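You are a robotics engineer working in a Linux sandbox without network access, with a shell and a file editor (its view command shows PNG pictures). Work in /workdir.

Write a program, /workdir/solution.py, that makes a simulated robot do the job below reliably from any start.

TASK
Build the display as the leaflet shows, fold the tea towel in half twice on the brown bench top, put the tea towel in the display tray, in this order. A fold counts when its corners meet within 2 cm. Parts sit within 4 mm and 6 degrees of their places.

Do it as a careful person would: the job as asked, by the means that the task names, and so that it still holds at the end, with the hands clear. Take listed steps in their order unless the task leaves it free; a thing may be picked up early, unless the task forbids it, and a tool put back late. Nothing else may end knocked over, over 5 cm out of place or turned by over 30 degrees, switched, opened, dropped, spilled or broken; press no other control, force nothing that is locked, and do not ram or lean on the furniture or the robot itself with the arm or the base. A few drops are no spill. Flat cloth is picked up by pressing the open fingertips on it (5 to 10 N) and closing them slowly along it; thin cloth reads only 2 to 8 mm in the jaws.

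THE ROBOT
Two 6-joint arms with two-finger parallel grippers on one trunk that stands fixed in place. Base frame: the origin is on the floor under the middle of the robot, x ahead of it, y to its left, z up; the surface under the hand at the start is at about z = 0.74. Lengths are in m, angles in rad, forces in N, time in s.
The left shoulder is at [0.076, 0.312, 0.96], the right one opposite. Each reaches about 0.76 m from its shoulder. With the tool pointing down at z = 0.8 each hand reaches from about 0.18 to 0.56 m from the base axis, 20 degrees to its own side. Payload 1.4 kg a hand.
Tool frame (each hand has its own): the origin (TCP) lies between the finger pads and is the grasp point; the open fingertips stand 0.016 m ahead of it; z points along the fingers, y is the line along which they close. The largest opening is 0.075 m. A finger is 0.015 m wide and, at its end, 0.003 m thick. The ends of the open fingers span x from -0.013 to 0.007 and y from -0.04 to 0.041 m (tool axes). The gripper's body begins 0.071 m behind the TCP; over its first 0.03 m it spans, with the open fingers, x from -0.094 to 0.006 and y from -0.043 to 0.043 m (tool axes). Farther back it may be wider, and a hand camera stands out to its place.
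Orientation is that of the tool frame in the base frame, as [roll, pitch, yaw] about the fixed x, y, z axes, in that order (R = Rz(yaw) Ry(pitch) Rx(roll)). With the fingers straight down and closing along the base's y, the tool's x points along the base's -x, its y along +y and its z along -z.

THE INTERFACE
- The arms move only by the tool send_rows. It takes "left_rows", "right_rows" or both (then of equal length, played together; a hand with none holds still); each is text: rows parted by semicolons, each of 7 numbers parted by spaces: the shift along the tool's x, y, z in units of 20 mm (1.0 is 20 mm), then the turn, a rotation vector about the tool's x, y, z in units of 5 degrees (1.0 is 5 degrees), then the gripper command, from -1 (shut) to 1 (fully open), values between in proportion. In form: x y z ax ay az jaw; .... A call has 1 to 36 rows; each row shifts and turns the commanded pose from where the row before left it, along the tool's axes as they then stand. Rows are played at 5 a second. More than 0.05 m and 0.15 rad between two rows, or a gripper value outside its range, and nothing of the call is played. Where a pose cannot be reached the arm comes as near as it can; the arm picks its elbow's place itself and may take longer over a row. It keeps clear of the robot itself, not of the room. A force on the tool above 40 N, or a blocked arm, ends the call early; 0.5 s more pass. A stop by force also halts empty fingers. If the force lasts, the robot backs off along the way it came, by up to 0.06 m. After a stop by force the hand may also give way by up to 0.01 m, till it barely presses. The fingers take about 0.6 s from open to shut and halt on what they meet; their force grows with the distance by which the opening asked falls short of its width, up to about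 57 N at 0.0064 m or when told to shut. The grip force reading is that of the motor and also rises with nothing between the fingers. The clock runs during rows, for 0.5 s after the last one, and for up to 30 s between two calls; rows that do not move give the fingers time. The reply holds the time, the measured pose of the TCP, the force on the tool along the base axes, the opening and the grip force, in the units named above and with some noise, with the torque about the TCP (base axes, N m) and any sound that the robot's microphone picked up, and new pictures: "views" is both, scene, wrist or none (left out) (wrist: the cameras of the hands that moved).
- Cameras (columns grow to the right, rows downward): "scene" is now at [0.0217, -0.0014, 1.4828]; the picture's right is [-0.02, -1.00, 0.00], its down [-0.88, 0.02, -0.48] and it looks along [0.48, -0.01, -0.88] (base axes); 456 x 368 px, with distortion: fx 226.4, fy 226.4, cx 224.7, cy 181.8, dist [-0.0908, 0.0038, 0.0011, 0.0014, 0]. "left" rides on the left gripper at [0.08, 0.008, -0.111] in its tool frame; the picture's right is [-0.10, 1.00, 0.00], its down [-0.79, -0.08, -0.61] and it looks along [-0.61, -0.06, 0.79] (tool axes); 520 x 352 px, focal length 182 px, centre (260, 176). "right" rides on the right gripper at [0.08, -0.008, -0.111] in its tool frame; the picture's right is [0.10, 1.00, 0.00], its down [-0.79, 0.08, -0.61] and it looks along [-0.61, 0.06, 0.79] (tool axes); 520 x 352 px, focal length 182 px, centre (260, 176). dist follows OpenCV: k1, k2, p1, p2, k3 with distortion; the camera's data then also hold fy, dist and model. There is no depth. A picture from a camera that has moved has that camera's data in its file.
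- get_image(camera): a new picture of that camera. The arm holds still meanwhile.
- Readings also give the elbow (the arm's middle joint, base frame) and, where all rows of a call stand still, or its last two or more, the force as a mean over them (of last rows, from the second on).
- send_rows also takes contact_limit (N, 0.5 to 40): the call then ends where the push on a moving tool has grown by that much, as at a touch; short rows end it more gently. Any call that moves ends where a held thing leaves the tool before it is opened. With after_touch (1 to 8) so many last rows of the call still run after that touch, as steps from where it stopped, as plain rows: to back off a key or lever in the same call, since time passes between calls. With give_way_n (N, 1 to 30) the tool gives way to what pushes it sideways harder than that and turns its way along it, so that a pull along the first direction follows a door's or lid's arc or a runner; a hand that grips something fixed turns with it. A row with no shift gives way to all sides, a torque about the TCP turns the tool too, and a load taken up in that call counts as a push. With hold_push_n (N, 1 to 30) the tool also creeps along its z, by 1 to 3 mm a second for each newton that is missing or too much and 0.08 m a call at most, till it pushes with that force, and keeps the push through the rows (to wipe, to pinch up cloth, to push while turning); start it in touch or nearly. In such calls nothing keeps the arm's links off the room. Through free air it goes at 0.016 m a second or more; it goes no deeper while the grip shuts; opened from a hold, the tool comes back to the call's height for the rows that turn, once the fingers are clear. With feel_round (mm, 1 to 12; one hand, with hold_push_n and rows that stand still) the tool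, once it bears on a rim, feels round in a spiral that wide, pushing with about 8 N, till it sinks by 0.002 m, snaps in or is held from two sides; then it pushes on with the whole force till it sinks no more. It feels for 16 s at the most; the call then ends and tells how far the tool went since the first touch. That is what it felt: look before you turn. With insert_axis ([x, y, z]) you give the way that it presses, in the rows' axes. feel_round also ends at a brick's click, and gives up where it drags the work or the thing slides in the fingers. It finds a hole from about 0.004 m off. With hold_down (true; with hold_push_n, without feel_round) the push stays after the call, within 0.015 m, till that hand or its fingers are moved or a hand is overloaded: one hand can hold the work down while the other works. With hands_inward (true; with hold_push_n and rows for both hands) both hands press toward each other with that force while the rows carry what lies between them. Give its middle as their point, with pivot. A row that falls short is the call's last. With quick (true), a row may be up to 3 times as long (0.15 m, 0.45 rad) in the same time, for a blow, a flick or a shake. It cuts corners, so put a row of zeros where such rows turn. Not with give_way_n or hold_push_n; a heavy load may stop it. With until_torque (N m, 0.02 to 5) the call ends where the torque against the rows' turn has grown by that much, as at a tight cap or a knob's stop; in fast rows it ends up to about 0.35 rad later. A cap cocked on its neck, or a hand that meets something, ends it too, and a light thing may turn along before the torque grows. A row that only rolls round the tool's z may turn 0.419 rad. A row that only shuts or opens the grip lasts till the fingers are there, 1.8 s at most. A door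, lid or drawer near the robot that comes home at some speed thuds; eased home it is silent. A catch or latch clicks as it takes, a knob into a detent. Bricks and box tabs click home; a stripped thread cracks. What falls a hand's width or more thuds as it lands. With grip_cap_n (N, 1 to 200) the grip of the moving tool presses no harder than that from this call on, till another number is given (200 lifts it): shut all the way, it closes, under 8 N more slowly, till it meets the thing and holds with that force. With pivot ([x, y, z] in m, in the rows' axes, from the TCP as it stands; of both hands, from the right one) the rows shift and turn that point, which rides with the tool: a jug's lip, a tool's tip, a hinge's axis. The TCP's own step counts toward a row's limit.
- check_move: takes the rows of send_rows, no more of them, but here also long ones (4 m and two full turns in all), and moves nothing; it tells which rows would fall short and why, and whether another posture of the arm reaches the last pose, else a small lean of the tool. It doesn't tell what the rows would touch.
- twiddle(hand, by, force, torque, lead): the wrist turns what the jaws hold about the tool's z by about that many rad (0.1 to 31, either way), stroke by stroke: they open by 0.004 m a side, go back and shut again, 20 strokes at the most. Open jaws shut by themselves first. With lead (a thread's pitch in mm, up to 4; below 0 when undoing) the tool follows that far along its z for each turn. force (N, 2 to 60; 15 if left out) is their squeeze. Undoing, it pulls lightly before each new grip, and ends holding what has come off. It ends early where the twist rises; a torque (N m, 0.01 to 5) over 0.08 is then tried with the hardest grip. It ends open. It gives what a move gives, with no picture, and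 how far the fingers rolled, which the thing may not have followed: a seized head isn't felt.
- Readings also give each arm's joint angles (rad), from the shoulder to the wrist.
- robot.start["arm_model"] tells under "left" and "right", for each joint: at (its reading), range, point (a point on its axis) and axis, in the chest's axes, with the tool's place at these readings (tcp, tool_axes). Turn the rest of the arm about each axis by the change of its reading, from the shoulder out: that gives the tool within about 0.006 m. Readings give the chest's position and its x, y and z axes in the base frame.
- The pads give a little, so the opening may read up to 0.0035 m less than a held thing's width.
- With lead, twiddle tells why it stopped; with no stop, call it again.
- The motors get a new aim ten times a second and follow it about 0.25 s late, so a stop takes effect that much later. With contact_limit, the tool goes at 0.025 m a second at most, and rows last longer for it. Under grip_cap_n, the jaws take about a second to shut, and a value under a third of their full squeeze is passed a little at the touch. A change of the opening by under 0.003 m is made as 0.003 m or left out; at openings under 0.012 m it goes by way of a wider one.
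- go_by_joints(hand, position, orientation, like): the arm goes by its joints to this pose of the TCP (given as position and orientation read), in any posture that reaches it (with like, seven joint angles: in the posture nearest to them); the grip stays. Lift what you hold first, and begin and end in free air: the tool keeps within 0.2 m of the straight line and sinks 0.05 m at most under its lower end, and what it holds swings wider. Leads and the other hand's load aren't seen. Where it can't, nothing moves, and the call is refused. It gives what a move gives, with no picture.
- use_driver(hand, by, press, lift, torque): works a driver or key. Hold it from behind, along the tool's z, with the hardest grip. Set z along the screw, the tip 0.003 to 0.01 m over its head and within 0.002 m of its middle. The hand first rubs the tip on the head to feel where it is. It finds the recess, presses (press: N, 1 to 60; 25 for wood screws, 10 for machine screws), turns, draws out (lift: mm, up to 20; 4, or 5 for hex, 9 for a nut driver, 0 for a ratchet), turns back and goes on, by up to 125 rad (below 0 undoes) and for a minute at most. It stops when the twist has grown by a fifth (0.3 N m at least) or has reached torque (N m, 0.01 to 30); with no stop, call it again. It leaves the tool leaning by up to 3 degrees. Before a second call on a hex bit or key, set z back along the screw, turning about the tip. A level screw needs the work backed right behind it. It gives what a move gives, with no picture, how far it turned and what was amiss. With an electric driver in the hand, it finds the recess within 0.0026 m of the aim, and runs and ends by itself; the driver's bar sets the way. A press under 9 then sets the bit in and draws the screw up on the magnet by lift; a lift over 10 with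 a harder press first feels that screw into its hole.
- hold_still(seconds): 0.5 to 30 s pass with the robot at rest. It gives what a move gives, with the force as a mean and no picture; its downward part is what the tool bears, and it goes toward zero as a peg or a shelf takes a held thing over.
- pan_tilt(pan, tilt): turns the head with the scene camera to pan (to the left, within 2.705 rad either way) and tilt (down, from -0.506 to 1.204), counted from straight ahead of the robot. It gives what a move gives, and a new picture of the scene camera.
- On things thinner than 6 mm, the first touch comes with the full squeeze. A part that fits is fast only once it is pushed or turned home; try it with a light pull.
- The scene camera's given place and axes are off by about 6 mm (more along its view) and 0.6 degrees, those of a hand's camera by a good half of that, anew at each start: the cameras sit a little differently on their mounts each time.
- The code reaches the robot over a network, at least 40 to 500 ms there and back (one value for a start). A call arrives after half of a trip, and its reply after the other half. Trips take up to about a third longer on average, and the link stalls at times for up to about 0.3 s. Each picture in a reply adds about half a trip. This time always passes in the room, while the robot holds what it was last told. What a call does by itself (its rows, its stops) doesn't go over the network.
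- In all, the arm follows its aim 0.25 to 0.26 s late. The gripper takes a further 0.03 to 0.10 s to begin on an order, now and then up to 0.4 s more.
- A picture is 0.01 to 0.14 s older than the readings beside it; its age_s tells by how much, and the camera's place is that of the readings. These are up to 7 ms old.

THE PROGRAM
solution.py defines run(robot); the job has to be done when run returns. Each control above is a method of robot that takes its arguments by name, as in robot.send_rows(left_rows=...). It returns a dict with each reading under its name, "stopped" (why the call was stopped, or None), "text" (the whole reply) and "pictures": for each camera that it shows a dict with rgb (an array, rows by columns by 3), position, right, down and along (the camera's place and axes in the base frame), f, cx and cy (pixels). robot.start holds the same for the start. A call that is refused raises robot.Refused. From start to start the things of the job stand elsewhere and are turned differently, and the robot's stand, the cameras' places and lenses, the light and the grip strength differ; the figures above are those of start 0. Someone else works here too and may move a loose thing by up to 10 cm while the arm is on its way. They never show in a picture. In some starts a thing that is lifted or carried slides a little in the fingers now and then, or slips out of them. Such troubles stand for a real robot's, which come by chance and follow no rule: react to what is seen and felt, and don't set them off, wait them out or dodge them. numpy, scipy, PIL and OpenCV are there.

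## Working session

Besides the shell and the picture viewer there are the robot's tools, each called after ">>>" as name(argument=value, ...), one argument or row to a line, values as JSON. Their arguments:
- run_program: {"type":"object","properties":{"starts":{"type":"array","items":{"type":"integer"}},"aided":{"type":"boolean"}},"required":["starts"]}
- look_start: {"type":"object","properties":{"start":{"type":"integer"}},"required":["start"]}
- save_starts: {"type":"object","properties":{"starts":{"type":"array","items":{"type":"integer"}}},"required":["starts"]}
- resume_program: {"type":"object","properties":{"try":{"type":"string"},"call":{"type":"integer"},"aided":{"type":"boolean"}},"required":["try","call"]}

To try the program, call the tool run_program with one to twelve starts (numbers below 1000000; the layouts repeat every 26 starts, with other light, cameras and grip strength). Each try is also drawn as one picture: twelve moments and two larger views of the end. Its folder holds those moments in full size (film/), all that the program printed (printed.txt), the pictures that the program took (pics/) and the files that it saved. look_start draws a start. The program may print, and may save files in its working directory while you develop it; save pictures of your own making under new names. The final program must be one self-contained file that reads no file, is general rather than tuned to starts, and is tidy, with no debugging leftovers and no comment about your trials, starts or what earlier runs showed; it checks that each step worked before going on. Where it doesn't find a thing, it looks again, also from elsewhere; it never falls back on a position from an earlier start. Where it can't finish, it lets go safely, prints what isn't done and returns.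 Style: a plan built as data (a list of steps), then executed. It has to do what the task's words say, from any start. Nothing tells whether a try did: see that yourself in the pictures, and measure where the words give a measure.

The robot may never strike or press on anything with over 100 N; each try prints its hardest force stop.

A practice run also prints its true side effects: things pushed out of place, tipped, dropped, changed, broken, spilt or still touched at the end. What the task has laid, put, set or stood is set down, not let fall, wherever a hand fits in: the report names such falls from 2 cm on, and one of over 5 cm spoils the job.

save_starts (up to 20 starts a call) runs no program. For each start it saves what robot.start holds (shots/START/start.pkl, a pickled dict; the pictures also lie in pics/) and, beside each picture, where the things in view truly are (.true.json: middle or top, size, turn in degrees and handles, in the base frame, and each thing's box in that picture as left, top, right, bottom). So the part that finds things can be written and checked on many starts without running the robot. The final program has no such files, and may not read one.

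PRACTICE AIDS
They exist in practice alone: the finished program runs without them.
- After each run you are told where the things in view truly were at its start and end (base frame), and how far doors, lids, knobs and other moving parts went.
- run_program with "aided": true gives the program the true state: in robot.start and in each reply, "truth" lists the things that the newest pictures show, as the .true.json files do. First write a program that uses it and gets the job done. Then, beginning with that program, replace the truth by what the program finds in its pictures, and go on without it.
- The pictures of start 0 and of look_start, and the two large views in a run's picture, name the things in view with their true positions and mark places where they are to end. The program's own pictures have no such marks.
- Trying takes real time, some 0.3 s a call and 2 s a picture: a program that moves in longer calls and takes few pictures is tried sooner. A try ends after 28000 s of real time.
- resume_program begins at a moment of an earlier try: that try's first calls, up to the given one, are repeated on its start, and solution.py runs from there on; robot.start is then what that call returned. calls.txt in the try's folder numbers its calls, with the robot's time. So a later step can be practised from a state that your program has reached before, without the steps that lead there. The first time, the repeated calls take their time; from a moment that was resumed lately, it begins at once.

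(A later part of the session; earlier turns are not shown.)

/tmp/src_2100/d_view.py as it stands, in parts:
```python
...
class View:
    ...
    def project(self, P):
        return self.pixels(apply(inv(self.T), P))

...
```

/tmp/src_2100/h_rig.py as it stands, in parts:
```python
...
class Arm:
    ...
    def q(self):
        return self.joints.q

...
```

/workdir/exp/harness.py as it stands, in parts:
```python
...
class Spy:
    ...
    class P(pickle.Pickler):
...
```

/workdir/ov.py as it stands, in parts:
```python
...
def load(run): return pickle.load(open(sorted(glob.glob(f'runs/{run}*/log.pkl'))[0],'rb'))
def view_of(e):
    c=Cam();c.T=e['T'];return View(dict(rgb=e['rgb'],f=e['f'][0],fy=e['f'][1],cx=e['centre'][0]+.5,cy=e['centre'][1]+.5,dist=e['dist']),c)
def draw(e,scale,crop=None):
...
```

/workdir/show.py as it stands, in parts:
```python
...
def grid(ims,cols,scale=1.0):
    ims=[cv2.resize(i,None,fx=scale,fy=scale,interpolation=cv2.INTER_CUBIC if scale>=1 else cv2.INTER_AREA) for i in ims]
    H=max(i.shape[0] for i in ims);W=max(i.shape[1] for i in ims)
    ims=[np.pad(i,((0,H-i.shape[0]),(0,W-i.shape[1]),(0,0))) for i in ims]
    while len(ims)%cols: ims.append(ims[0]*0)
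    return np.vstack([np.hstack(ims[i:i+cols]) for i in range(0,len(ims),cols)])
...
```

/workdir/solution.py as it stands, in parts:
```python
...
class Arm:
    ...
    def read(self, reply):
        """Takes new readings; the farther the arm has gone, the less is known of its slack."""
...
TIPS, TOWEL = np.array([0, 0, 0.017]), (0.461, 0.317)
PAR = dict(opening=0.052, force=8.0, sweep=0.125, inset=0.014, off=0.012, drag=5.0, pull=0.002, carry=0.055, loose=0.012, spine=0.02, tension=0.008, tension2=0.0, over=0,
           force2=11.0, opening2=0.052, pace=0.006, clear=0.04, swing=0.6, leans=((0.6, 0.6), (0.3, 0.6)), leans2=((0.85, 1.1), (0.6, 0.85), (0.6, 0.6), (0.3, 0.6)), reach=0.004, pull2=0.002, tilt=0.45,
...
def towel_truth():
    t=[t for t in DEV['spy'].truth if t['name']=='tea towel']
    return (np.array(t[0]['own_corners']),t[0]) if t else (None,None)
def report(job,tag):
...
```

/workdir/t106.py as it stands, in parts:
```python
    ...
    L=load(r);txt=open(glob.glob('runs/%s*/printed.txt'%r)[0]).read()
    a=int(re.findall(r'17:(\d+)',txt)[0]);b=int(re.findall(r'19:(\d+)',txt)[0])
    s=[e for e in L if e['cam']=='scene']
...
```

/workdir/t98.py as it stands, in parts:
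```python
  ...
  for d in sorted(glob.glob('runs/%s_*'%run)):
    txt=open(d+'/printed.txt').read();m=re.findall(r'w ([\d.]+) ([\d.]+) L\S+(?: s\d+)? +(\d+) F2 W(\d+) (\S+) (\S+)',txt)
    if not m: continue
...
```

```bash
cd /workdir; python3 - <<'E'
import glob,difflib
a=open(sorted(glob.glob('runs/052_*/solution.py'))[0]).read();b=open('runs/059_start260/solution.py').read()
a=a[:a.index('PAR = dict')];b=b[:b.index('PAR = dict')]
for l in difflib.unified_diff(a.splitlines(),b.splitlines(),lineterm='',n=0):
    if not l.startswith('@@'): print(l[:170])
E
for d in runs/052_*; do echo $d; grep -v "^truly" $d/printed.txt | cut -c1-160 | grep -n -m12 -E "False|Trouble" | head -n 8; done | head -n 70
```

```text
--- 
+++ 
-import time
+from contextlib import suppress
-        self.good = self.count >= 15 and self.quality > 0.45 and self.score > 0.6
+        self.good = bool(self.count >= 15 and self.quality > 0.45 and self.score > 0.6)
-        """Sends joint aims, one list per arm. Returns whether all of them were played."""
+        """Sends joint aims, one list per arm. Returns whether all were played; a thing that leaves a hand ends them."""
+            if self.slipped:
+                return False
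-                return False
+                raise Trouble(self.stopped)
+LETTERING = {LABEL: 0.0295, SIGN: 0.0175}
-
-    def bulge(self, side):
-        """How far the middle of a side stands out beyond its ends."""
-        P = apply(inv(self.T), self.seen[side])
-        along = P @ FACING[side - 1] * 2 / self.size[1 - side % 2]
-        return -np.polyfit(along, P @ FACING[side], 2)[0] if len(P) > 20 else 0.0
+    def orient_board(self, view, thing):
+        """Turns the belief of a board upside down, if its lettering is seen on the wrong side of its middle."""
+        (length, thickness, height), busy = np.ptp(thing.shape.corners, axis=0), []
+        face = np.sign(apply(inv(thing.T), view.T[:3, 3])[1]) * thickness / 2
+        for z in (LETTERING[thing.shape], height - LETTERING[thing.shape]):
+            local = lattice((-0.4 * length, 0.4 * length), (face, face), (z - 0.0015, z + 0.0015), (int(length / 0.002), 1, 3))
+            P = apply(thing.T, local)
+            shown = ~hidden(view.T[:3, 3], P, self.screens(view, thing)).reshape(-1, 3)
+            steps = np.diff(sample(view.tones(), view.project(P))[:, 2].reshape(-1, 3), axis=0)
+            busy.append(np.abs(steps * shown[1:] * shown[:-1]).sum())
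+        if busy[1] > busy[0]:
+            T = thing.T @ pose(UP * height, ry(np.pi))
+            play = doubt_about(thing.middle, np.eye(3), STANDING + UNEVEN, T)
+            thing.put(None, T, play / 4, play)
+            self.see(view, thing)
+
-        """Searches a part of the bench for a thing. Returns whether it was found."""
+        """Searches a part of the bench for a thing; a known one is taken to be turned by little. Returns whether it
+        was found."""
+        yaws = heading_of(thing.T[:3, 0]) + np.radians(np.arange(-48, 49, 12) if thing.known else np.arange(0, 360, 12))
+        least = max(0.8, thing.known * (rate(view, shape, thing.T, np.zeros((1, 6)), screens, 0.7)[0] + 0.15))
-                for yaw in np.radians(np.arange(0, 360, 12)):
+                for yaw in yaws:
-            for start in [T] + [T @ pose([0, y, 0], rz(np.pi)) for y in (0, -0.024) if shape is TRAY]:
+            for start in [T] + [T @ pose([0, y, 0], rz(np.pi)) for y in (0, -0.024) if shape is TRAY and not thing.known]:
-                if match.good and match.score > 0.8 and (best is None or match.score > best[0].score) and (
+                if match.good and match.score > least and (best is None or match.score > best[0].score) and (
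-                raise Trouble(f"the {side} arm was stopped: {self.rig.stopped}")
+                raise Trouble(f"something has left the {side} hand")
-        if seen[0] is False and hosts[0].parent is None and not seen[-1]:
-            before = hosts[0].T
-            if world.find(view, hosts[0], hosts[0].middle, 0.16):
-                if hosts[0] is not world.tray and hosts[0].T[:3, 0] @ before[:3, 0] < 0:
-                    hosts[0].put(None, hosts[0].T @ pose(R=rz(np.pi)), STANDING, STANDING)
-                seen = [world.see(view, host) for host in hosts]
+        if seen[0] is False and hosts[0].parent is None and not seen[-1] and world.find(view, hosts[0], hosts[0].middle, 0.16):
+            seen = [world.see(view, host) for host in hosts]
+    def face(self, side, thing):
+        """Takes a picture of a flat thing, as squarely as the hand can."""
+        outward = heading_of(thing.middle - arm_base(side))
+        wishes = sorted(product([0.24], (0, -0.45, 0.45, -0.9, 0.9), (0.2, 0.55, 0.9, 1.25)),
+                        key=lambda wish: -abs(tool_axes(outward + wish[1], wish[2]) @ SIGHT @ thing.T[:3, 1]))
+        for T in islice(self.viewpoints(side, thing.middle, wishes), 1):
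+            self.go(side, T)
+        return self.world.picture(side)
+
-        for camera in ("scene", None) if thing.known else ():
-            try:
-                return self.confirm(camera or self.look_closely(thing.middle, CALIBRATION_VIEWS), thing)
-            except Missing:
-                continue
+        for attempt in range(3 * thing.known):
+            for side in SIDE:
+                if attempt == 1 and not self.held(side):
+                    self.park(side)
+            with suppress(Missing):
+                return self.confirm("scene" if attempt < 2 else self.look_closely(thing.middle, CALIBRATION_VIEWS), thing)
+                    if thing.shape in LETTERING:
+                        view = self.face(camera, thing)
+                        world.see(view, thing)
+                        world.orient_board(view, thing)
-    label = board_grasps(0.012, 0.046, 0.022) + fan((0, 0, 0.03), X_AXIS, -UP, range(-30, 76, 15), 0.07, 2.0)
+    label = board_grasps(0.012, 0.046, 0.022) + fan((0, 0, 0.03), X_AXIS, -UP, range(-30, 151, 15), 0.07, 2.0)
+        if thing.shape is HOOP:
+            self.world.belief.forget(thing, thing.play, 1.0)
+            self.world.see(self.face("right", thing), thing)
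+        if np.dot(gap(thing.T, T), (1, 0.04)) > 0.018:
+            return
+ASTRAY = 13
-        self.confirm("scene", world.tray)
+        with suppress(Missing):
+            self.confirm("scene", world.tray)
-        seen = self.look("right", display)
+        with suppress(Missing):
+            self.confirm("right", world.tray)
+        seen = self.look("right", display[1:])
+        if np.dot(gap(part.T, entry.over(15)), (1, 0.1)) > 0.035:
+            return
-        self.rig.track({"right": path}, free=False)
+        if not (self.rig.track({"right": path}, free=False) and arm.aim_known):
+            raise Trouble(f"the {part.name} cannot be led to its place")
+        self.check_width("right", part)
+            if abs(at[1]) > ASTRAY:
+                return False
-            if at[2] < 1 - depth or np.hypot(*at[:2]) > 12:
+            if at[2] < 1 - depth or np.hypot(*at[:2]) > ASTRAY:
-        return at[2] < 4 - depth
-
-
-TIPS = np.array([0, 0, 0.017])
+        return at[2] < 4 - depth and abs(at[1]) <= ASTRAY
+
+
+TRAY_MIDDLE, TRAY_FLOOR = -0.012, 0.005
+TIPS, TOWEL = np.array([0, 0, 0.017]), (0.461, 0.317)
runs/052_start260
1:4:26 5:48 6:112 7:168 8:219 Trouble when trying to fit the sign: the left arm was stopped: stopped in row 8 (left hand): the held thing left the tool; the comma
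2:   294 False 1,3,-1.4 -1,-4,-0.4 5,-6,0.5 -2,-10,1.4 2,-15,-0.2
3:   313 False 2,-15,-0.2 -0,4,-1.3 1,-4,-0.5 5,-7,-0.5 -7,-8,2.2 -1,-14,-0.2
4:   333 False -1,-14,-0.2 -1,8,-2.8 -3,0,-2.5 6,2,-1.1 -5,-2,-0.3 0,-4,-0.2 -0,-3,-1.2
5:   353 False -0,-3,-1.2 2,8,-3.5 4,-1,-3.3 9,-2,-1.5 1,-4,-0.9 4,-6,-1.0 4,-2,-1.7
6:   373 False 4,-2,-1.7 2,4,-1.7 1,-2,-1.2 4,-3,-0.9 -3,-6,0.2 1,-9,0.3 1,-9,0.0
7:   392 False 1,-9,0.0 -1,4,-1.5 -0,-3,-1.0 5,-6,-0.8 -5,-6,1.2 -0,-12,0.1
8:   412 False -0,-12,0.1 -2,8,-3.2 -2,0,-2.9 6,1,-0.8 -4,-3,-0.2 -1,-6,-0.5 -1,-3,-1.3
runs/052_start263
1:4:26 5:46 6:109 7:164 8:217 Trouble when trying to fit the sign: the sign has slipped in the fingers
2:   287 False -0,5,-2.7 -2,-6,-2.6 8,-7,0.7 -2,-10,0.7 2,-11,-2.0 4,-9,-3.0
7:17:537 18:551 19:565 Trouble when trying to push the folded towel back: no way to make room for the tray
8:Trouble when trying to push the folded towel back: no way to make room for the tray
9:Trouble when trying to push the folded towel back: no way to make room for the tray
10:Trouble when trying to push the folded towel back: no way to make room for the tray
11:Trouble when trying to push the folded towel back: no way to make room for the tray
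runs/052_start265
1:4:26 5:45    101 False -5,-4,-1.8 4,3,-2.4 12,5,-3.7 14,6,-3.8 11,8,-4.8 10,8,-8.5
2:6:131 7:187 8:241 Trouble when trying to fit the sign: the sign has slipped in the fingers
3: [291 right lead 3]9:319  [363 row 3 (right hand): 40 N ] [364 row 3 (right hand): 40 N ]Trouble when trying to fit the hoop: row 1 steps farther than a row can
4: [370 row 1 (right hand): 40 N ] [374 left lead 4]Trouble when trying to fit the hoop: the hoop is not to be found
5:Trouble when trying to fit the hoop: the hoop is not to be found
6:Trouble when trying to fit the hoop: the hoop is not to be found
7:Trouble when trying to fit the hoop: the right hand missed the hoop
runs/052_start268
1:4:24 5:42 6:106 7:165    219 False 0,-2,-1.6 -2,5,-4.2 -2,7,-5.2 -1,11,-9.4 -0,13,-16.2
2:   236 False -0,13,-16.2 2,-4,-5.2 1,6,-4.5 1,11,-5.2 -0,13,-4.0
runs/052_start272
1:4:26 5:47 6:110    153 False -0,-1,-1.0 -1,2,-1.6 1,1,-1.9 1,2,-0.7 1,1,-1.2
2:   173 False 1,1,-1.2 1,-5,-0.4 1,4,0.9 4,17,-0.3 3,19,2.0
7:17:540 18:554 19:568 20:582 21:626  a 2 -4 w 0.0 2.7 L-0.2 s0Trouble when trying to lay the towel in the tray: the fingers have not caught the towel
runs/052_start279
runs/052_start287
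1:4:26 5:46 6:131 7:211 8:267 9:337    385 False -1,-3,-1.6 1,12,-3.3 1,16,-3.8 2,16,-2.7
4:11:429 12:447 13:460 Trouble when trying to smooth the towel: the towel is not where it was
5:Trouble when trying to smooth the towel: the towel is not where it was
6:Trouble when trying to smooth the towel: the towel is not where it was
7:Trouble when trying to smooth the towel: the towel is not where it was
8:Trouble when trying to smooth the towel: the towel is not where it was
runs/052_start292
1:4:26 5:45    107 False -4,-2,-2.7 1,1,-4.7 1,-0,-4.3 4,1,-1.3 2,3,-1.5 3,3,-1.1 2,3,-1.6
2:6:138    181 False -0,-4,1.7 -0,-2,0.9 -1,-2,0.9 -1,-2,1.3 -1,-3,1.2
runs/052_start296
1:4:26 Trouble when trying to set the tray up for building: the tray does not get to its place
2:Trouble when trying to set the tray up for building: the tray does not get to its place
3:Trouble when trying to set the tray up for building: the tray does not get to its place
runs/052_start300
1:4:26 5:44 Trouble when trying to fit the label: the left hand missed the label
2:Trouble when trying to fit the label: the left hand missed the label
3:Trouble when trying to fit the label: the left hand missed the label
4:Trouble when trying to fit the label: the left hand missed the label
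5:Trouble when trying to fit the label: the left hand missed the label
runs/052_start308
1:4:26 5:49 6:110 7:167    218 False -1,-2,2.7 -3,3,1.9 -2,4,1.8 -2,5,3.4 -2,5,3.3
runs/052_start311
1:4:26 5:47    99 False -3,-3,-2.7 4,2,-4.6 11,3,-3.7 14,4,-4.3 13,6,-4.6 12,7,-9.8
2:6:146 7:204 8:263 9:331  [362 right lead 4] [363 right lead 4]Trouble when trying to fit the hoop: the right hand missed the hoop
```

```bash
cd /workdir; cat exp/harness.py; ls runs/059_start260 | head -n 30; ls runs/059_start260/pics | wc -l; sed -n 335,350p runs/059_start260/calls.txt | cut -c1-200; cat src/m_hands.py
```

```text
# ---- development harness ----
import time,pickle,os,re,glob,traceback
np.set_printoptions(precision=3, suppress=True, linewidth=190)
NAME={'tray':'display tray','post block':'post block','sign':'dark green sign','label':'cream label block','hoop':'little woven hoop','first post':'sign post','second post':'sign post'}
class Spy:
    def __init__(s,robot,n): s.robot,s.n,s.start,s.Refused,s.pending,s.truth,s.t,s.log=robot,n,robot.start,robot.Refused,None,None,0,[]
    def flush(s):
        if s.pending:
            v,n,cam=s.pending;s.pending=None;w=DEV['job'].world
            s.log.append(dict(n=n,cam=cam,rgb=v.rgb.astype(np.uint8),T=v.T,f=v.f,centre=v.centre,dist=v.dist,truth=s.truth,notes=DEV['notes'],towel=w.towel and w.towel.corners,
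                things={t.name:t.T for t in w.things if t.known},tools={h:(a.tool,a.width) for h,a in w.arm.items()},extra=DEV.pop('extra',None)))
            DEV['notes']=[]
    def __getattr__(s,name):
        def call(**k):
            s.flush();r=getattr(s.robot,name)(**k);s.n+=1;s.t=r.get('time_s',s.t);s.truth=r.get('truth',s.truth)
            if r.get('stopped') and 'held' not in str(r['stopped']): print(' [%d %s]'%(s.n,'left' if 'held' in str(r['stopped']) else re.sub(r'stopped in |the force on the tool passed its limit at |\(the readings.*','',str(r['stopped']))[:60]),end='')
            open('texts.txt','a').write('%d %s %s\n'%(s.n,name,' | '.join(l for l in r.get('text','').split('\n') if not re.match(r'(left|right)_(pos|ori|ft|joint|elbow|finger)|chest|head',l))))
            return r
        return call
DEV=dict(notes=[])
def dev_names():
    out={k:v for k,v in globals().items() if isinstance(v,(type,Shape))}
    out['spy']=DEV['spy'];return out
def dev_save():
    names={id(v):k for k,v in dev_names().items()}
    class P(pickle.Pickler):
        def persistent_id(s,o): return names.get(id(o))
    with open('state_%d.pkl'%DEV['spy'].n,'wb') as f: P(f).dump((DEV['job'],DEV['step']))
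def dev_load(path):
    names=dev_names()
    class U(pickle.Unpickler):
        def persistent_load(s,k): return names[k]
    return U(open(path,'rb')).load()
def dev_wrap(cls,name,before=None,after=None):
    f=getattr(cls,name)
    def g(*a,**k):
        if before: before(*a)
        r=f(*a,**k)
        if after: after(r,*a)
        return r
    setattr(cls,name,g)
def dev_err(thing):
    c=[t for t in DEV['spy'].truth or [] if t['name']==NAME.get(thing.name) and 'centre' in t]
    if not c: return ''
    t=min(c,key=lambda t:np.linalg.norm(thing.middle-t['centre']))
    return '%s yaw %.0f tilt %.0f/%s'%(((thing.middle-t['centre'])*1000).round().astype(int),(np.degrees(heading_of(thing.T[:3,0]))-t['yaw']+90)%180-90,np.degrees(np.arccos(min(1,thing.T[2,2]))),t.get('tilt'))
def _pic(v,w,*a): DEV['spy'].pending=(v,DEV['spy'].n,a[0] if isinstance(a[0],str) else 'scene')
dev_wrap(World,'picture',after=_pic);dev_wrap(World,'turn_head',after=_pic)
def _match(r,m,*a): DEV.setdefault('m',[]).append('q%.2f s%.2f n%d'%(m.quality,m.score,m.count))
dev_wrap(Match,'__init__',after=_match)
def _see(r,w,v,t):
    if r is not None: DEV['notes'].append('%s %s %s u%.0f %s'%(t.name,r,'|'.join(DEV.get('m',[])[-2:]),getattr(w.belief,'surprise',0),dev_err(t)))
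    DEV['m']=[]
dev_wrap(World,'see',after=_see)
def _trace(r,w,*a): DEV['extra']=[w.towel.corners]+list(w.towel.seen)
dev_wrap(World,'trace_towel',after=_trace)
def _reach(r,e,T):
    if not DEV.setdefault('at',[]) or np.abs(DEV['at'][-1]-r).max()>1e-6: DEV['at'].append(r)
dev_wrap(Entry,'reached',after=_reach)
def _slide(r,*a):
    if CONFIG.get('verbose',1) or not r: print('  ',DEV['spy'].n,r,' '.join('%.0f,%.0f,%.1f'%tuple(o) for o in DEV['at']))
    DEV['at']=[]
dev_wrap(Job,'slide_in',after=_slide)
def _learn(a):
    d=np.degrees(a.aim-a.q)
    if np.abs(d).max()>3.5 and DEV.get('said',0)<2: print(' [%d %s lead %d]'%(DEV['spy'].n,a.side,np.abs(d).max()),end='');DEV['said']=DEV.get('said',0)+1
dev_wrap(Arm,'learn',before=_learn)
def _act(name):
    def f(job,*a):
        if CONFIG.get('verbose',1): print(' %d %.0fs %s'%(DEV['spy'].n,DEV['spy'].t,name),*[x if isinstance(x,str) else x.name for x in a if isinstance(x,(str,Thing))])
        dev_save()
    return f
for _n in CONFIG.get('acts','pick set_down hand_over insert drag_tray').split(): dev_wrap(Job,_n,before=_act(_n))
def run(robot):
    res=CONFIG.get('resume');spy=DEV['spy']=Spy(robot,0);t0=time.time()
    if res and robot.start['time_s']>0:
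        start=re.findall(r'start(\d+)',os.getcwd())[0];c=[]
        for d in [d for r in res.split() for d in glob.glob('/workdir/runs/%s*_start%s'%(r,start))]:
            at={int(l.split()[0]):float(l.split()[1]) for l in open(d+'/calls.txt') if l[0].isdigit()}
            c+=[(abs(at.get(n,1e9)-robot.start['time_s']),n,f) for f in glob.glob(d+'/state_*.pkl') for n in [int(f.split('_')[-1][:-4])]]
        _,spy.n,f=min(c);job,first=dev_load(f);print('from',f[14:],'%.1f'%_)
    else: job,first=Job(World(spy)),0
    DEV['job']=job;first=CONFIG.get('first',first)
    try:
        if 'experiment' in globals(): DEV['step']=first;return experiment(job)
        plan=make_plan(job)
        for k,step_ in list(enumerate(plan))[first:CONFIG.get('last',99)+1]:
            if k in CONFIG.get('skip',()): continue
            DEV['step']=k;dev_save()
            if CONFIG.get('verbose',1)>1: print('%d %.0fs == %d %s'%(spy.n,spy.t,k,step_[0]))
            if not carry_out(job,step_): break
            DEV['step']=k+1;dev_save()
    except Exception as e: print(spy.n,repr(e),'<',' < '.join('%s:%d'%(f.name,f.lineno) for f in traceback.extract_tb(e.__traceback__)[::-1][:6]))
    finally:
        spy.flush();pickle.dump(spy.log,open('log.pkl','wb'));print('calls',spy.n,'sim %.0fs real %.0fs cpu %.0fs'%(spy.t,time.time()-t0,time.process_time()))
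calls.txt
film
film.png
log.pkl
pics
printed.txt
solution.py
state_0.pkl
state_114.pkl
state_16.pkl
state_172.pkl
state_228.pkl
state_26.pkl
state_295.pkl
state_45.pkl
state_5.pkl
state_6.pkl
texts.txt
356
335 695.0 s get_image
336 703.8 s send_rows
337 704.0 s get_image
338 708.9 s send_rows
339 709.1 s get_image
340 710.4 s get_image
341 712.7 s send_rows
342 714.3 s send_rows
343 715.9 s send_rows
344 717.4 s send_rows
345 720.1 s send_rows
346 720.3 s get_image
347 727.9 s send_rows
348 731.8 s send_rows
349 732.0 s get_image
350 732.3 s get_image


GRIPPED = spread(np.array([2.5, 0.4, 2.5]), np.array([1.2, 2.5, 1.2]))
SLIDING = spread(np.array([5, 0.4, 6]), np.array([2, 9, 2]))
LOOSE = 0.012


class Handler(Surveyor):
    """Picks things up, hands them over and sets them down."""

    def holder(self, thing):
        return next((side for side in SIDE if thing in self.held(side)), None)

    def can_hold(self, side, thing, grasp, T, margin=0.007, leaving=False):
        """Whether a hand can come to a thing at T for this grasp, or else leave it there."""
        G, width = (grasp.T, min(OPENING, grasp.width + LOOSE)) if leaving else (grasp.aim, grasp.opening)
        poses = [drawn_back(T @ G, back) for back in (0, 0.04)]
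        if min(self.arm[side].ease(P) for P in poses) < 0.1 * self.care:
            return False
        obstacles = self.obstacles(side, [thing], other_arm=False)
        return all(self.fits(side, P, obstacles, margin, width=width, load=False) for P in poses)

    def can_lift(self, side, T, height):
        return self.arm[side].ease(shifted(T, UP * height)) > 0.03

    def grip(self, side, thing, grasp):
        """Shuts the fingers on a thing, which from then on rides with the hand."""
        arm = self.arm[side]
        self.rig.set_jaws({side: 0.0}, rows=2 + int((grasp.opening - grasp.width) / 0.008))
        if not -0.005 < arm.width - grasp.width < 0.004:
            self.let_go(side, grasp.opening)
            raise Trouble(f"the {side} hand missed the {thing.name}")
        G = grasp.T @ inv(thing.T @ grasp.aim) @ arm.tool
        R = G[:3, :3]
        axis = np.cross(R[:, 1], grasp.T[:3, 1])
        G = pose(G[:3, 3] - grasp.T[:3, 1] * ((G[:3, 3] - grasp.T[:3, 3]) @ grasp.T[:3, 1]), rot(axis) @ R)
        T, pads = arm.tool @ inv(G), apply(arm.tool, UP * PAD)
        thing.put(arm.hand, T, *(doubt_about(pads, arm.tool[:3, :3], doubt, T) for doubt in (GRIPPED, SLIDING)))
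        arm.holding = arm.width

    def open_hand(self, side, opening=OPENING, rows=1):
        for _ in range(3):
            if abs(self.arm[side].width - opening) < 0.004 or self.rig.set_jaws({side: opening}, rows, 4 - rows // 2):
                return

    def let_go(self, side, opening, back=0.05):
        """Opens the fingers and draws the hand away from where it held."""
        arm = self.arm[side]
        self.open_hand(side, opening, 4)
        self.rig.move(side, drawn_back(arm.tool, back), 0.012, free=arm.aim_known)

    def come_to(self, side, thing, grasp):
        """Brings the open fingers round a thing, watching it on the way."""
        arm = self.arm[side]
        self.open_hand(side, grasp.opening)
        for _ in range(3):
            before = thing.T
            self.go(side, self.stand_off(side, before @ grasp.aim, 0.07))
            self.confirm(side, thing)
            if gap(before, thing.T)[0] < 0.015:
                break
        if not self.fits(side, thing.T @ grasp.aim, self.obstacles(side, [thing], False), 0, 0, width=grasp.opening):
            raise Trouble(f"the {thing.name} is not to be had this way")
        self.rig.move(side, drawn_back(thing.T @ grasp.aim, 0.035), 0.012)
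        self.confirm(side, thing)
        self.rig.settle({side: drawn_back(thing.T @ grasp.aim, 0.035)}, 0.0015 if grasp.opening < OPENING else 0.0007)
        self.rig.move(side, thing.T @ grasp.aim, 0.008)
        self.rig.settle({side: thing.T @ grasp.aim}, 0.0015, 2)

    def stand_off(self, side, T, farthest):
        """The pose drawn back along the fingers, as far as there is room."""
        obstacles = self.obstacles(side)
        poses = [drawn_back(T, back) for back in np.arange(farthest, 0.04, -0.01)]
        return next((P for P in poses if self.fits(side, P, obstacles, 0.006)), drawn_back(T, 0.04))

    def pick(self, side, thing, grasp):
        arm, height = self.arm[side], 0.04
        self.make_way(OTHER[side], thing.middle)
        self.come_to(side, thing, grasp)
        self.grip(side, thing, grasp)
        self.rig.move(side, shifted(arm.tool, UP * height), 0.006)
        self.check_hold(side, thing)

    def check_width(self, side, thing):
        if self.arm[side].width < max(self.arm[side].holding - 0.004, 0.002):
            raise Trouble(f"the {thing.name} has slipped in the fingers")

    def check_hold(self, side, thing):
        """Makes sure that a thing is still in the fingers, and sees how it sits there."""
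        self.check_width(side, thing)
        self.look(side, [thing])

    def carry_to(self, side, thing, T):
        self.go(side, T @ inv(thing.local))
        self.check_hold(side, thing)

    def set_down(self, side, thing, T):
        arm = self.arm[side]
        self.make_way(OTHER[side], T[:3, 3])
        self.carry_to(side, thing, shifted(T, UP * 0.03))
        self.rig.move(side, shifted(T, UP * 0.008) @ inv(thing.local), 0.008)
        self.rig.settle({side: shifted(T, UP * 0.008) @ inv(thing.local)}, 0.0015, 2)
        self.rig.move(side, shifted(T, -UP * 0.006) @ inv(thing.local), 0.003, free=False)
        T, opening = shifted(T, (thing.T - T)[:3, 3] * (1, 1, 0)), min(OPENING, arm.width + 0.026)
        thing.put(None, T, *(doubt_about(T[:3, 3], np.eye(3), doubt, T) for doubt in (UNEVEN, STANDING + UNEVEN)))
        self.let_go(side, opening)
        self.look(side, [thing])

    def hands_clear(self, given, taken, margin):
        """Whether the right hand can come to, and the left one leave, a thing that both hold in these ways."""
        stages = ((0, given.width, 0, taken.opening), (0, given.opening, 0, taken.width),
                  (0, given.width, 0.035, taken.opening), (0.035, given.opening, 0, taken.width))
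        return all(clearance(hand_solids("left", drawn_back(given.T, a), wa),
                             hand_solids("right", drawn_back(taken.T, b), wb), margin) >= margin for a, wa, b, wb in stages)

    def meeting(self, thing, given, taken):
        """A pose in the air at which a thing can pass from the left hand to the right one, or None."""
        grasps, rated = {"left": given, "right": taken}, []
        for k, R in enumerate(Rotation.random(600, 0).as_matrix()):
            T = pose(np.array([0.34 + 0.04 * (k % 3), 0, 0.88 + 0.04 * (k % 2)]) - R @ thing.shape.middle, R)
            if all(self.arm[side].ease(T @ g.T) > 0.15 * self.care for side, g in grasps.items()):
                rated.append((sum(self.arm[side].comfort(T @ g.T) for side, g in grasps.items()) + 0.1 * R[2, 2], T))
        for _, T in sorted(rated, key=lambda entry: -entry[0])[:6]:
            if all(self.can_hold(side, thing, g, T, 0.025) for side, g in grasps.items()):
                left, right = (self.arm[s].solids(self.arm[s].solve(T @ g.T), g.opening) for s, g in grasps.items())
                if min(clearance(left[-4:], right), clearance(left, right[-4:])) > 0.012 + 0.013 * self.care:
                    return T
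        return None

    def hand_over(self, thing, taken, T):
        """Passes a thing from the left hand to the right one."""
        left = self.arm["left"]
        self.make_way("right", T[:3, 3])
        self.carry_to("left", thing, T)
        if thing.shape is HOOP:
            self.world.belief.forget(thing, thing.play, 1.0)
            self.world.see(self.face("right", thing), thing)
        if np.dot(gap(thing.T, T), (1, 0.04)) > 0.018:
            return
        opening = min(OPENING, left.width + 0.026)
        self.come_to("right", thing, taken)
        self.grip("right", thing, taken)
        self.let_go("left", opening, 0.06)
        self.check_hold("right", thing)
```

```bash
cd /workdir; cat t110.py; cat t108.py; python3 t108.py 056 057 | cut -c1-170; python3 ov.py 2>&1 | head -n 5
```

```text
from ov import *
os.environ['RAW']='1';ims=[]
for s in sys.argv[2].split(','):
    L=load(sys.argv[1]+'_start'+s);tag=lambda e:[str(x[1]) for x in e['notes'] if not isinstance(x,str) and x[0]==2]
    T={(tag(e)[0],e['cam']):e for e in L if tag(e)}
    c=[e for e in L if e['cam']=='right' and e['n']<T['shut','right']['n']][-1]
    row=[draw(e,0.85,(90,90,430,340)) for e in (c,T['shut','right'],T['0','right'],T['1','right'],T['open','right'])]
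    e=[e for e in L if e['cam']=='scene'][-1];row.append(draw(e,2.0,(250,130,400,236)))
    cv2.putText(row[0],s,(3,30),0,0.6,(0,0,255),2);ims+=row
cv2.imwrite('v/a.png',grid(ims,6,1))
import sys,glob,re
for r in sys.argv[1:]:
    for d in sorted(glob.glob('runs/%s_*'%r)):
        t=open(d+'/printed.txt').read()
        print(d[5:].replace('_start',':'),' | '.join(m.strip() for m in re.findall(r'(?:F1|F2| S) W\d+(?: -?\d+,-?\d+)+ t\d+ [\d.]+(?: [0-3]{4})?',t)))
056:156 F1 W6 4,1 1,1 t17 0.51 | F2 W34 -10,9 -2,-17 -3,34 5,7 t30 0.27 1203 | S W20 4,-2 -8,1 20,-2 8,1 t34 0.26
056:158 F1 W24 1,12 -20,12 t19 0.53
056:161 F1 W21 0,6 -19,6 t20 0.51 | F2 W22 -13,5 -2,-11 -7,21 4,4 t42 0.27 1230 | S W11 -5,-8 -6,-3 5,-4 4,1 t40 0.26
056:166 F1 W8 8,-2 -3,-1 t16 0.52 | F2 W21 -12,2 -16,0 7,12 3,10 t31 0.28 1230 | S W42 6,-13 -21,9 36,-21 9,1 t34 0.26
056:168 F1 W15 -1,5 -14,5 t31 0.51 | F2 W21 -6,-3 -2,-21 0,17 4,-1 t41 0.27 1230 | S W25 -3,-3 -16,7 19,-15 6,-5 t48 0.26
056:175 F1 W6 2,-3 2,-1 t26 0.52 | F2 W37 -13,9 -1,-1 22,22 34,11 t37 0.27 1230 | S W41 -3,4 -4,13 38,-1 37,8 t69 0.27
056:183 F1 W27 -4,11 -24,11 t19 0.53 | F2 W28 -13,-4 -1,-28 -6,19 6,-5 t38 0.28 1230 | S W21 -11,0 -9,-20 2,9 4,-11 t43 0.28
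056:186 F1 W7 1,0 -4,0 t18 0.53 | F2 W73 3,2 1,-16 -68,20 -70,2 t37 0.25 1230
056:189 F1 W7 0,-3 3,-5 t17 0.53 | F2 W136 -64,96 9,120 14,15 87,39 t40 0.29 0123
056:196 F1 W7 7,1 -5,1 t18 0.52 | F2 W30 -3,-3 -4,-15 4,25 3,13 t43 0.28 1230 | S W20 -8,0 -7,-4 2,16 3,12 t35 0.27
056:202 F1 W6 3,0 -1,0 t17 0.52 | F2 W19 -7,1 -4,-12 3,17 6,4 t39 0.26 1230 | S W24 0,-7 -12,6 20,-13 8,0 t40 0.27
056:207 F1 W182 -29,-47 90,157 t49 0.28
057:156 F1 W11 -1,-6 -7,-6 t19 0.53 | F2 W38 1,-5 -21,-5 -6,24 -28,24 t43 0.28 1230 | S W44 1,-3 -32,31 15,-5 -18,28 t45 0.28
057:159 F1 W5 1,-3 -1,-3 t18 0.53 | F2 W49 24,-1 -43,-7 44,21 -23,14 t43 0.25 0123 | S W77 31,-15 -21,-5 77,1 24,11 t64 0.25
057:161 F1 W9 3,-8 4,-7 t16 0.52 | F2 W26 7,5 -2,6 8,19 -1,20 t36 0.26 1230 | S W55 47,-24 -7,10 53,-18 -1,16 t50 0.26
057:166 F1 W8 1,-5 5,-4 t27 0.52 | F2 W27 -10,9 -12,-10 3,27 1,8 t49 0.27 1230 | S W25 2,5 -14,2 24,-8 8,-11 t48 0.26
057:168 F1 W7 2,-4 4,-4 t17 0.53 | F2 W56 -10,11 -16,33 -4,20 -10,41 t30 0.28 0123 | S W42 7,3 -36,22 15,0 -28,19 t37 0.27
057:175 F1 W7 1,-5 -1,-5 t18 0.53 | F2 W266 -88,193 53,168 4,-55 146,-80 t43 0.35 1203
057:183 F1 W9 -1,-7 -2,-7 t18 0.54 | F2 W42 7,-2 -22,-3 -7,20 -36,19 t40 0.28 1230 | S W41 4,-5 -19,31 0,-2 -23,34 t44 0.29
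057:186 F1 W7 -2,-4 3,-4 t22 0.52 | F2 W43 1,2 -3,-15 -27,33 -31,16 t37 0.26 1230 | S W32 3,4 -7,1 -17,20 -27,17 t41 0.27
057:189 F1 W8 -2,-4 -2,-6 t18 0.53 | F2 W29 -11,9 -4,-13 -2,28 5,5 t28 0.28 1203 | S W11 -3,5 -7,0 8,6 4,1 t39 0.25
057:196 F1 W9 -1,-6 -2,-7 t20 0.54 | F2 W39 -2,7 -4,-17 0,39 -2,15 t40 0.27 0123 | S W19 10,-2 -6,3 19,4 3,9 t38 0.27
057:202 F1 W10 -3,-8 -2,-9 t18 0.53 | F2 W45 6,-2 -6,-20 -19,36 -31,17 t35 0.28 1230 | S W29 14,-6 -6,-16 -3,18 -23,8 t37 0.26
057:207 F1 W149 -116,-93 9,-89 t20 0.62
Traceback (most recent call last):
  File "/workdir/ov.py", line 24, in <module>
    for e in load(sys.argv[1]):
                  ~~~~~~~~^^^
IndexError: list index out of range
```

```bash
cd /workdir; cat ov.py; for s in 279 300; do python3 - <<E
import pickle
L=pickle.load(open('runs/059_start$s/log.pkl','rb'))
for e in L:
    if e['n']>44 and any('label' in str(n) for n in e['notes']): print(e['n'],e['cam'],[n for n in e['notes'] if 'label' in str(n)][:2])
E
done | cut -c1-170 | head -n 70
```

```text
"""ov.py RUN cols scale n[:x0,y0,x1,y1]...  (n = call number, or a-b range); no n: list notes. RAW=1: no overlay"""
from lib import *
import os
SH={'leaflet':LEAFLET,'tray':TRAY,'post block':BLOCK,'sign':SIGN,'label':LABEL,'hoop':HOOP,'first post':POST,'second post':POST}
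class Cam: pass
def load(run): return pickle.load(open(sorted(glob.glob(f'runs/{run}*/log.pkl'))[0],'rb'))
def view_of(e):
    c=Cam();c.T=e['T'];return View(dict(rgb=e['rgb'],f=e['f'][0],fy=e['f'][1],cx=e['centre'][0]+.5,cy=e['centre'][1]+.5,dist=e['dist']),c)
def draw(e,scale,crop=None):
    v=view_of(e);im=cv2.resize(e['rgb'][:,:,::-1],None,fx=scale,fy=scale,interpolation=cv2.INTER_CUBIC)
    if not os.environ.get('RAW'):
        for name,T in e['things'].items():
            P,_=SH[name].outline(apply(inv(T),v.T[:3,3]));uv=v.project(apply(T,P))
            for p in np.rint((uv[v.shows(uv)]+.5)*scale-.5).astype(int): cv2.circle(im,tuple(map(int,p)),int(scale>1.9),(0,255,0),-1)
        for pts in (e.get('extra') or []):
            uv=v.project(np.atleast_2d(pts))
            for p in np.rint((uv[v.shows(uv)]+.5)*scale-.5).astype(int): cv2.circle(im,tuple(map(int,p)),1,(0,0,255),-1)
    if e['cam']!='scene': im=im[::-1,::-1]
    if crop: x0,y0,x1,y1=[int(c*scale) for c in crop];im=im[y0:y1,x0:x1]
    im=im.copy();cv2.putText(im,'%d %s'%(e['n'],e['cam']),(3,12),0,0.45,(0,0,255),1);return im
if __name__=='__main__':
    if len(sys.argv)<=3:
        lo,hi=map(int,sys.argv[2].split('-')) if len(sys.argv)>2 else (0,9999)
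        for e in load(sys.argv[1]):
            if lo<=e['n']<=hi: print(e['n'],e['cam'][0],'; '.join(str(x if isinstance(x,str) else x[:2]) for x in e['notes']))
        sys.exit()
    ims=[]
    for run in sys.argv[1].split(','):
        L=load(run)
        for a in sys.argv[4:]:
            a,*c=a.split(':');crop=list(map(int,c[0].split(','))) if c else None
            if a.startswith('L'): sel=L[-int(a[1:]):][:1]
            else: lo,hi=(list(map(int,a.split('-')))*2)[:2];sel=[e for e in L if lo<=e['n']<=hi]
            ims+=[draw(e,float(sys.argv[3]),crop) for e in sel]
    cv2.imwrite('v/a.png',grid(ims,int(sys.argv[2]),1))
45 scene ['label True q0.93 s1.35 n84|q0.93 s1.35 n84 u0 [-3  6  0] yaw 1 tilt 0/0']
48 left ['label True q0.93 s1.09 n86|q0.93 s1.09 n86 u7 [-2  6  0] yaw 1 tilt 0/0']
50 left ['label True q0.94 s1.50 n87|q0.94 s1.50 n87 u4 [-2  7  0] yaw 0 tilt 0/0']
57 left ['label True q0.94 s1.43 n47|q0.94 s1.43 n47 u2 [-2  8  4] yaw -0 tilt 1/1']
59 left ['label True q0.94 s1.41 n47|q0.94 s1.41 n47 u7 [-4  5  8] yaw -0 tilt 1/1']
66 left ['label True q0.72 s1.28 n77|q0.70 s1.29 n78 u5 [-4  5  3] yaw 0 tilt 1/1']
72 right ['label True q0.43 s0.69 n86|q0.82 s1.14 n89 u7 [ -6 -34  19] yaw 11 tilt 4/90']
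74 right ['label True q0.64 s1.15 n74|q0.68 s1.15 n77 u9 [ -4 -35  17] yaw 11 tilt 3/90']
86 scene ['label True q0.82 s0.91 n89|q0.83 s0.92 n89 u2 [ -3 -37  17] yaw 11 tilt 4/90']
87 scene ['label True q0.86 s0.94 n90|q0.88 s0.93 n89 u1 [ -3 -37  17] yaw 11 tilt 4/90']
89 right ['label True q0.74 s1.14 n89|q0.72 s1.19 n89 u3 [ -2 -37  17] yaw 11 tilt 4/90']
91 right ['label True q0.70 s1.15 n88|q0.67 s1.17 n89 u5 [ -2 -37  16] yaw 11 tilt 4/90']
103 scene ['label True q0.85 s0.92 n88|q0.86 s0.92 n88 u0 [ -2 -37  16] yaw 11 tilt 4/90']
104 scene ['label True q0.83 s0.93 n89|q0.84 s0.93 n89 u0 [ -2 -37  16] yaw 11 tilt 4/90']
106 right ['label True q0.79 s1.14 n89|q0.79 s1.14 n89 u3 [ -2 -37  15] yaw 11 tilt 4/90']
108 right ['label True q0.74 s1.14 n88|q0.67 s1.15 n88 u8 [ -1 -37  14] yaw 11 tilt 4/90']
120 scene ['label True q0.85 s0.92 n88|q0.85 s0.92 n88 u0 [ -1 -37  14] yaw 11 tilt 4/90']
121 scene ['label True q0.85 s0.94 n88|q0.85 s0.93 n88 u0 [ -1 -37  14] yaw 11 tilt 4/90']
123 right ['label True q0.80 s1.13 n89|q0.79 s1.13 n89 u2 [ -1 -37  14] yaw 11 tilt 4/90']
125 right ['label True q0.67 s1.14 n88|q0.70 s1.15 n88 u4 [ -1 -37  13] yaw 11 tilt 4/90']
136 scene ['label True q0.85 s0.93 n88|q0.85 s0.93 n88 u0 [ -1 -37  13] yaw 11 tilt 4/90']
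137 scene ['label True q0.85 s0.92 n88|q0.85 s0.92 n88 u0 [ -1 -37  13] yaw 11 tilt 4/90']
139 right ['label True q0.76 s1.12 n89|q0.74 s1.12 n89 u2 [ -1 -37  13] yaw 11 tilt 4/90']
141 right ['label True q0.69 s1.13 n88|q0.69 s1.16 n89 u2 [ -1 -37  12] yaw 11 tilt 4/90']
49 scene ['label True q0.88 s1.50 n58|q0.88 s1.51 n58 u0 [3 2 0] yaw -1 tilt 0/0']
51 left ['label True q0.87 s0.66 n74|q0.87 s0.66 n74 u4 [3 1 0] yaw -1 tilt 0/0']
53 left ['label True q0.86 s0.69 n74|q0.86 s0.69 n74 u5 [3 1 0] yaw -1 tilt 0/0']
65 scene ['label False q0.20 s0.85 n88|q0.34 s0.87 n88 u0 [-11  20  17] yaw -1 tilt 0/90']
66 scene ['label False q0.19 s0.85 n86|q0.33 s0.87 n88 u0 [-11  20  17] yaw -1 tilt 0/90']
69 scene ['label False q0.20 s0.86 n86|q0.31 s0.87 n88 u0 [-11  20  17] yaw -1 tilt 0/90']
71 left ['label False q0.36 s0.86 n84|q0.41 s0.95 n84 u0 [-11  20  17] yaw -1 tilt 0/90']
75 left ['label True q1.00 s1.59 n86|q1.00 s1.59 n86 u0 [2 1 0] yaw -1 tilt 90/90']
77 left ['label True q0.87 s1.52 n79|q0.87 s1.53 n79 u0 [2 1 0] yaw -0 tilt 89/90']
80 scene ['label True q0.81 s1.53 n86|q0.81 s1.53 n86 u0 [2 2 0] yaw -0 tilt 89/90']
81 scene ['label True q0.81 s1.53 n86|q0.81 s1.53 n86 u0 [3 2 0] yaw -0 tilt 89/90']
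84 scene ['label True q0.81 s1.53 n86|q0.81 s1.53 n86 u0 [3 2 0] yaw -0 tilt 89/90']
85 scene ['label True q0.81 s1.53 n86|q0.81 s1.53 n86 u0 [3 2 0] yaw -0 tilt 89/90']
88 scene ['label True q0.83 s1.52 n86|q0.83 s1.52 n86 u0 [3 2 0] yaw -0 tilt 89/90']
89 scene ['label True q0.81 s1.53 n86|q0.83 s1.53 n86 u0 [3 2 0] yaw -0 tilt 89/90']
```

```bash
cd /workdir; cat > t117.py <<'E'
from ov import *
for r in sys.argv[1:]:
  for d in sorted(glob.glob('runs/%s_*'%r)):
    try: L=pickle.load(open(d+'/log.pkl','rb'))
    except Exception: continue
    out=[];seen=set()
    for e in L:
        for x in e['notes']:
            if not isinstance(x,str) and x[0]==int(os.environ.get('F',1)) and x[1] not in seen:
                t=[t for t in e['truth'] or [] if t['name']=='tea towel']
                if not t: continue
                seen.add(x[1]);C=np.array(t[0]['own_corners'])*1000;G=x[3];C=C@G[:3,:3]
                out.append('%s: %d,%d/%d,%d'%(x[1],*(C[0]-C[1])[[0,1]],*(C[3]-C[2])[[0,1]]) if x[0] else '%s: %d,%d/%d,%d'%(x[1],*(C[0]-C[3])[[0,1]],*(C[1]-C[2])[[0,1]]))
    if out: print(d[5:].replace('_start',':'),' '.join(out))
E
python3 t117.py 050 051 053 055 056 057 | cut -c1-200; grep -o "CONFIG=.*" runs/053_start*/solution.py runs/055_start*/solution.py runs/056_start*/solution.py | cut -d: -f2- | sort -u | cut -c1-300
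```

```text
050:156 2: 40,11/14,14 4: 0,11/-1,9 open: 0,11/-1,10
050:158 2: 39,12/24,10 4: 8,9/2,5 open: 4,9/1,5
050:161 2: 55,23/44,25 4: 5,22/-2,24 open: 1,22/-2,22
050:166 2: 47,3/36,4 4: 0,-3/-2,-4 open: 0,0/0,-2
050:175 2: 45,9/37,3 4: 19,9/0,1 open: 12,11/-1,0
050:183 2: 58,6/48,2 4: 8,2/-6,-6 open: 7,6/-5,-3
050:186 2: 39,14/15,16 4: 5,14/-3,5 open: 6,11/-3,3
050:189 2: 56,-9/27,1 4: 16,0/0,4 open: -6,1/-3,3
050:196 2: 42,12/32,15 4: 2,14/0,14 open: 2,15/1,14
050:202 2: 55,8/43,3 4: 15,8/7,0 open: 9,8/4,0
050:207 2: 43,17/26,12 4: 8,15/3,9 open: 2,15/1,8
053:156 shut: 279,21/270,20 2: 55,16/48,8 laid: 9,20/-3,8 open: 4,24/-2,9
053:158 shut: 272,26/269,22 2: 50,13/47,9 laid: 3,14/-2,2 open: -2,14/-7,-1
053:161 shut: 271,78/266,28 2: 29,48/5,5 laid: 48,47/-2,4 open: 45,47/1,7
053:166 shut: 271,-30/269,-28 2: 40,1/26,0 laid: 1,-2/-5,-4 open: 4,2/-2,0
053:168 shut: 264,51/270,46 2: 33,0/8,6 laid: -2,2/0,2 open: 2,3/2,4
053:175 shut: 269,46/268,37 2: 34,4/18,5 laid: 8,2/-2,3 open: 6,8/-7,4
053:183 shut: 271,64/263,63 2: 40,6/22,7 laid: 10,9/-1,4 open: 11,10/-2,5
053:186 shut: 274,23/269,19 2: 47,7/36,2 laid: 15,8/-2,-3 open: 16,8/-2,-2
053:189 shut: 271,-29/269,-32 2: 51,7/22,14 laid: 1,0/-2,7 open: 3,3/2,12
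053:196 shut: 276,27/276,22 2: 47,5/27,2 laid: 0,1/-8,2 open: 7,10/-4,8
053:202 shut: 270,79/260,53 2: 22,19/20,10 laid: 13,18/-2,7 open: 10,18/-2,6
053:207 shut: 271,56/265,55 2: 25,4/9,9 laid: 6,8/2,9 open: 1,6/0,6
056:156 shut: -272,39/-266,39 0: -262,29/-260,32 1: -61,-9/-28,7 2: -52,-21/-38,1 open: 3,-34/-5,-8
056:161 shut: -274,1/-268,18 0: -264,8/-256,23 1: -23,-16/-14,-2 2: -18,-20/-8,-4 open: 7,-21/-5,-4
056:166 shut: -267,47/-266,52 0: -248,47/-251,52 1: -60,-9/-48,-1 2: -64,-22/-55,-10 open: -7,-12/-3,-10
056:168 shut: -278,10/-270,18 0: -269,12/-262,20 1: -28,-8/-7,7 2: -26,-13/-9,8 open: 0,-17/-3,0
056:175 shut: -251,26/-265,33 0: -245,22/-261,29 1: -56,-15/-19,-6 2: -41,-23/-14,-7 open: -22,-22/-35,-11
056:183 shut: -274,-2/-265,16 0: -264,-2/-260,15 1: -13,-12/-4,7 2: -15,-13/-5,7 open: 5,-19/-6,5
056:186 shut: -244,62/-260,58 0: -236,49/-258,48 1: -62,-15/-36,9 2: -57,-30/-34,-4 open: 68,-19/70,-1
056:189 shut: -277,30/-272,26 0: -266,22/-273,28 1: -46,-1/-92,-4 2: -32,-9/-70,-32 open: -14,-15/-87,-39
056:196 shut: -275,54/-263,61 0: -263,43/-255,51 1: -50,-13/-17,-5 2: -38,-23/-20,-7 open: -4,-26/-2,-13
056:202 shut: -269,55/-265,54 0: -262,44/-259,45 1: -56,-8/-21,-4 2: -45,-19/-19,-6 open: -3,-18/-6,-5
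CONFIG={'exp': 'full', 'verbose': 0, 'acts': '', 'par': [{'skip': (4, 5, 6, 7, 8, 9, 10, 19), 'last': 18, 'watch': (1, 2), 'tags': ('shut', 0, 1, 2, 'open'), 'strips': 1}, {'skip': (4, 5, 6, 7, 8, 9, 10, 19), 'last': 18, 'watch': (1, 2), 'tags': ('shut', 0, 1, 2, 'open'), 'strips': 1, 'force2': 15.0
CONFIG={'exp': 'full', 'verbose': 0, 'acts': '', 'skip': (4, 5, 6, 7, 8, 9, 10, 20), 'last': 16, 'par': [{'drift': 1}, {'over': 3, 'drift': 1}]}
CONFIG={'exp': 'full', 'verbose': 0, 'acts': '', 'skip': (4, 5, 6, 7, 8, 9, 10, 20), 'last': 19, 'par': [{'relay': 1, 'watch': (1, 2), 'tags': ('shut', 2, 'open')}, {'relay': 1, 'spine': 0.009, 'watch': (1, 2), 'tags': ('shut', 2, 'open')}]}
```

```bash
cd /workdir; cat > t118.py <<'E'
from ov import *
os.environ['RAW']='1';ims=[];import re
for rs in sys.argv[1:]:
    L=load(rs.replace(':','_start'));t=open(glob.glob('runs/'+rs.replace(':','_start'))[0]+'/printed.txt').read()
    n=int(re.findall(r'(\d+) F2 W',t)[0]);n19=int(re.findall(r'19:(\d+)',t)[0])
    e=[e for e in L if e['cam']=='scene' and e['n']<=n+1][-1];v=view_of(e)
    C=np.array([t for t in e['truth'] if t['name']=='tea towel'][0]['own_corners']);c=np.mean(e['towel'],0)
    g=np.mgrid[0.14:-0.14:-0.0008,0.16:-0.16:-0.0008];P=np.stack([g[0]+c[0],g[1]+c[1],g[0]*0+0.748],-1)
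    uv=v.project(P.reshape(-1,3)).reshape(*g.shape[1:],2).astype('f4');im=cv2.remap(e['rgb'][:,:,::-1],uv,None,cv2.INTER_CUBIC)
    for k,p in enumerate(C): q=(int((0.16-(p[1]-c[1]))/.0008),int((0.14-(p[0]-c[0]))/.0008));cv2.putText(im,str(k),(q[0]-4,q[1]+4),0,0.4,(0,0,255),1)
    cv2.putText(im,rs,(3,14),0,0.5,(0,0,255),1);ims.append(im)
    e=[e for e in L if e['cam']=='right' and e['n']>n19][0];ims.append(cv2.resize(draw(e,1.3,(100,60,420,340)),(400,350)))
cv2.imwrite('v/a.png',grid(ims,4,1))
E
python3 t118.py 058:156 058:161 058:166 058:175 056:156 056:202
```

```text
Traceback (most recent call last):
  File "/workdir/t118.py", line 5, in <module>
    n=int(re.findall(r'(\d+) F2 W',t)[0]);n19=int(re.findall(r'19:(\d+)',t)[0])
                                                  ~~~~~~~~~~~~~~~~~~~~~~~~~^^^
IndexError: list index out of range
```

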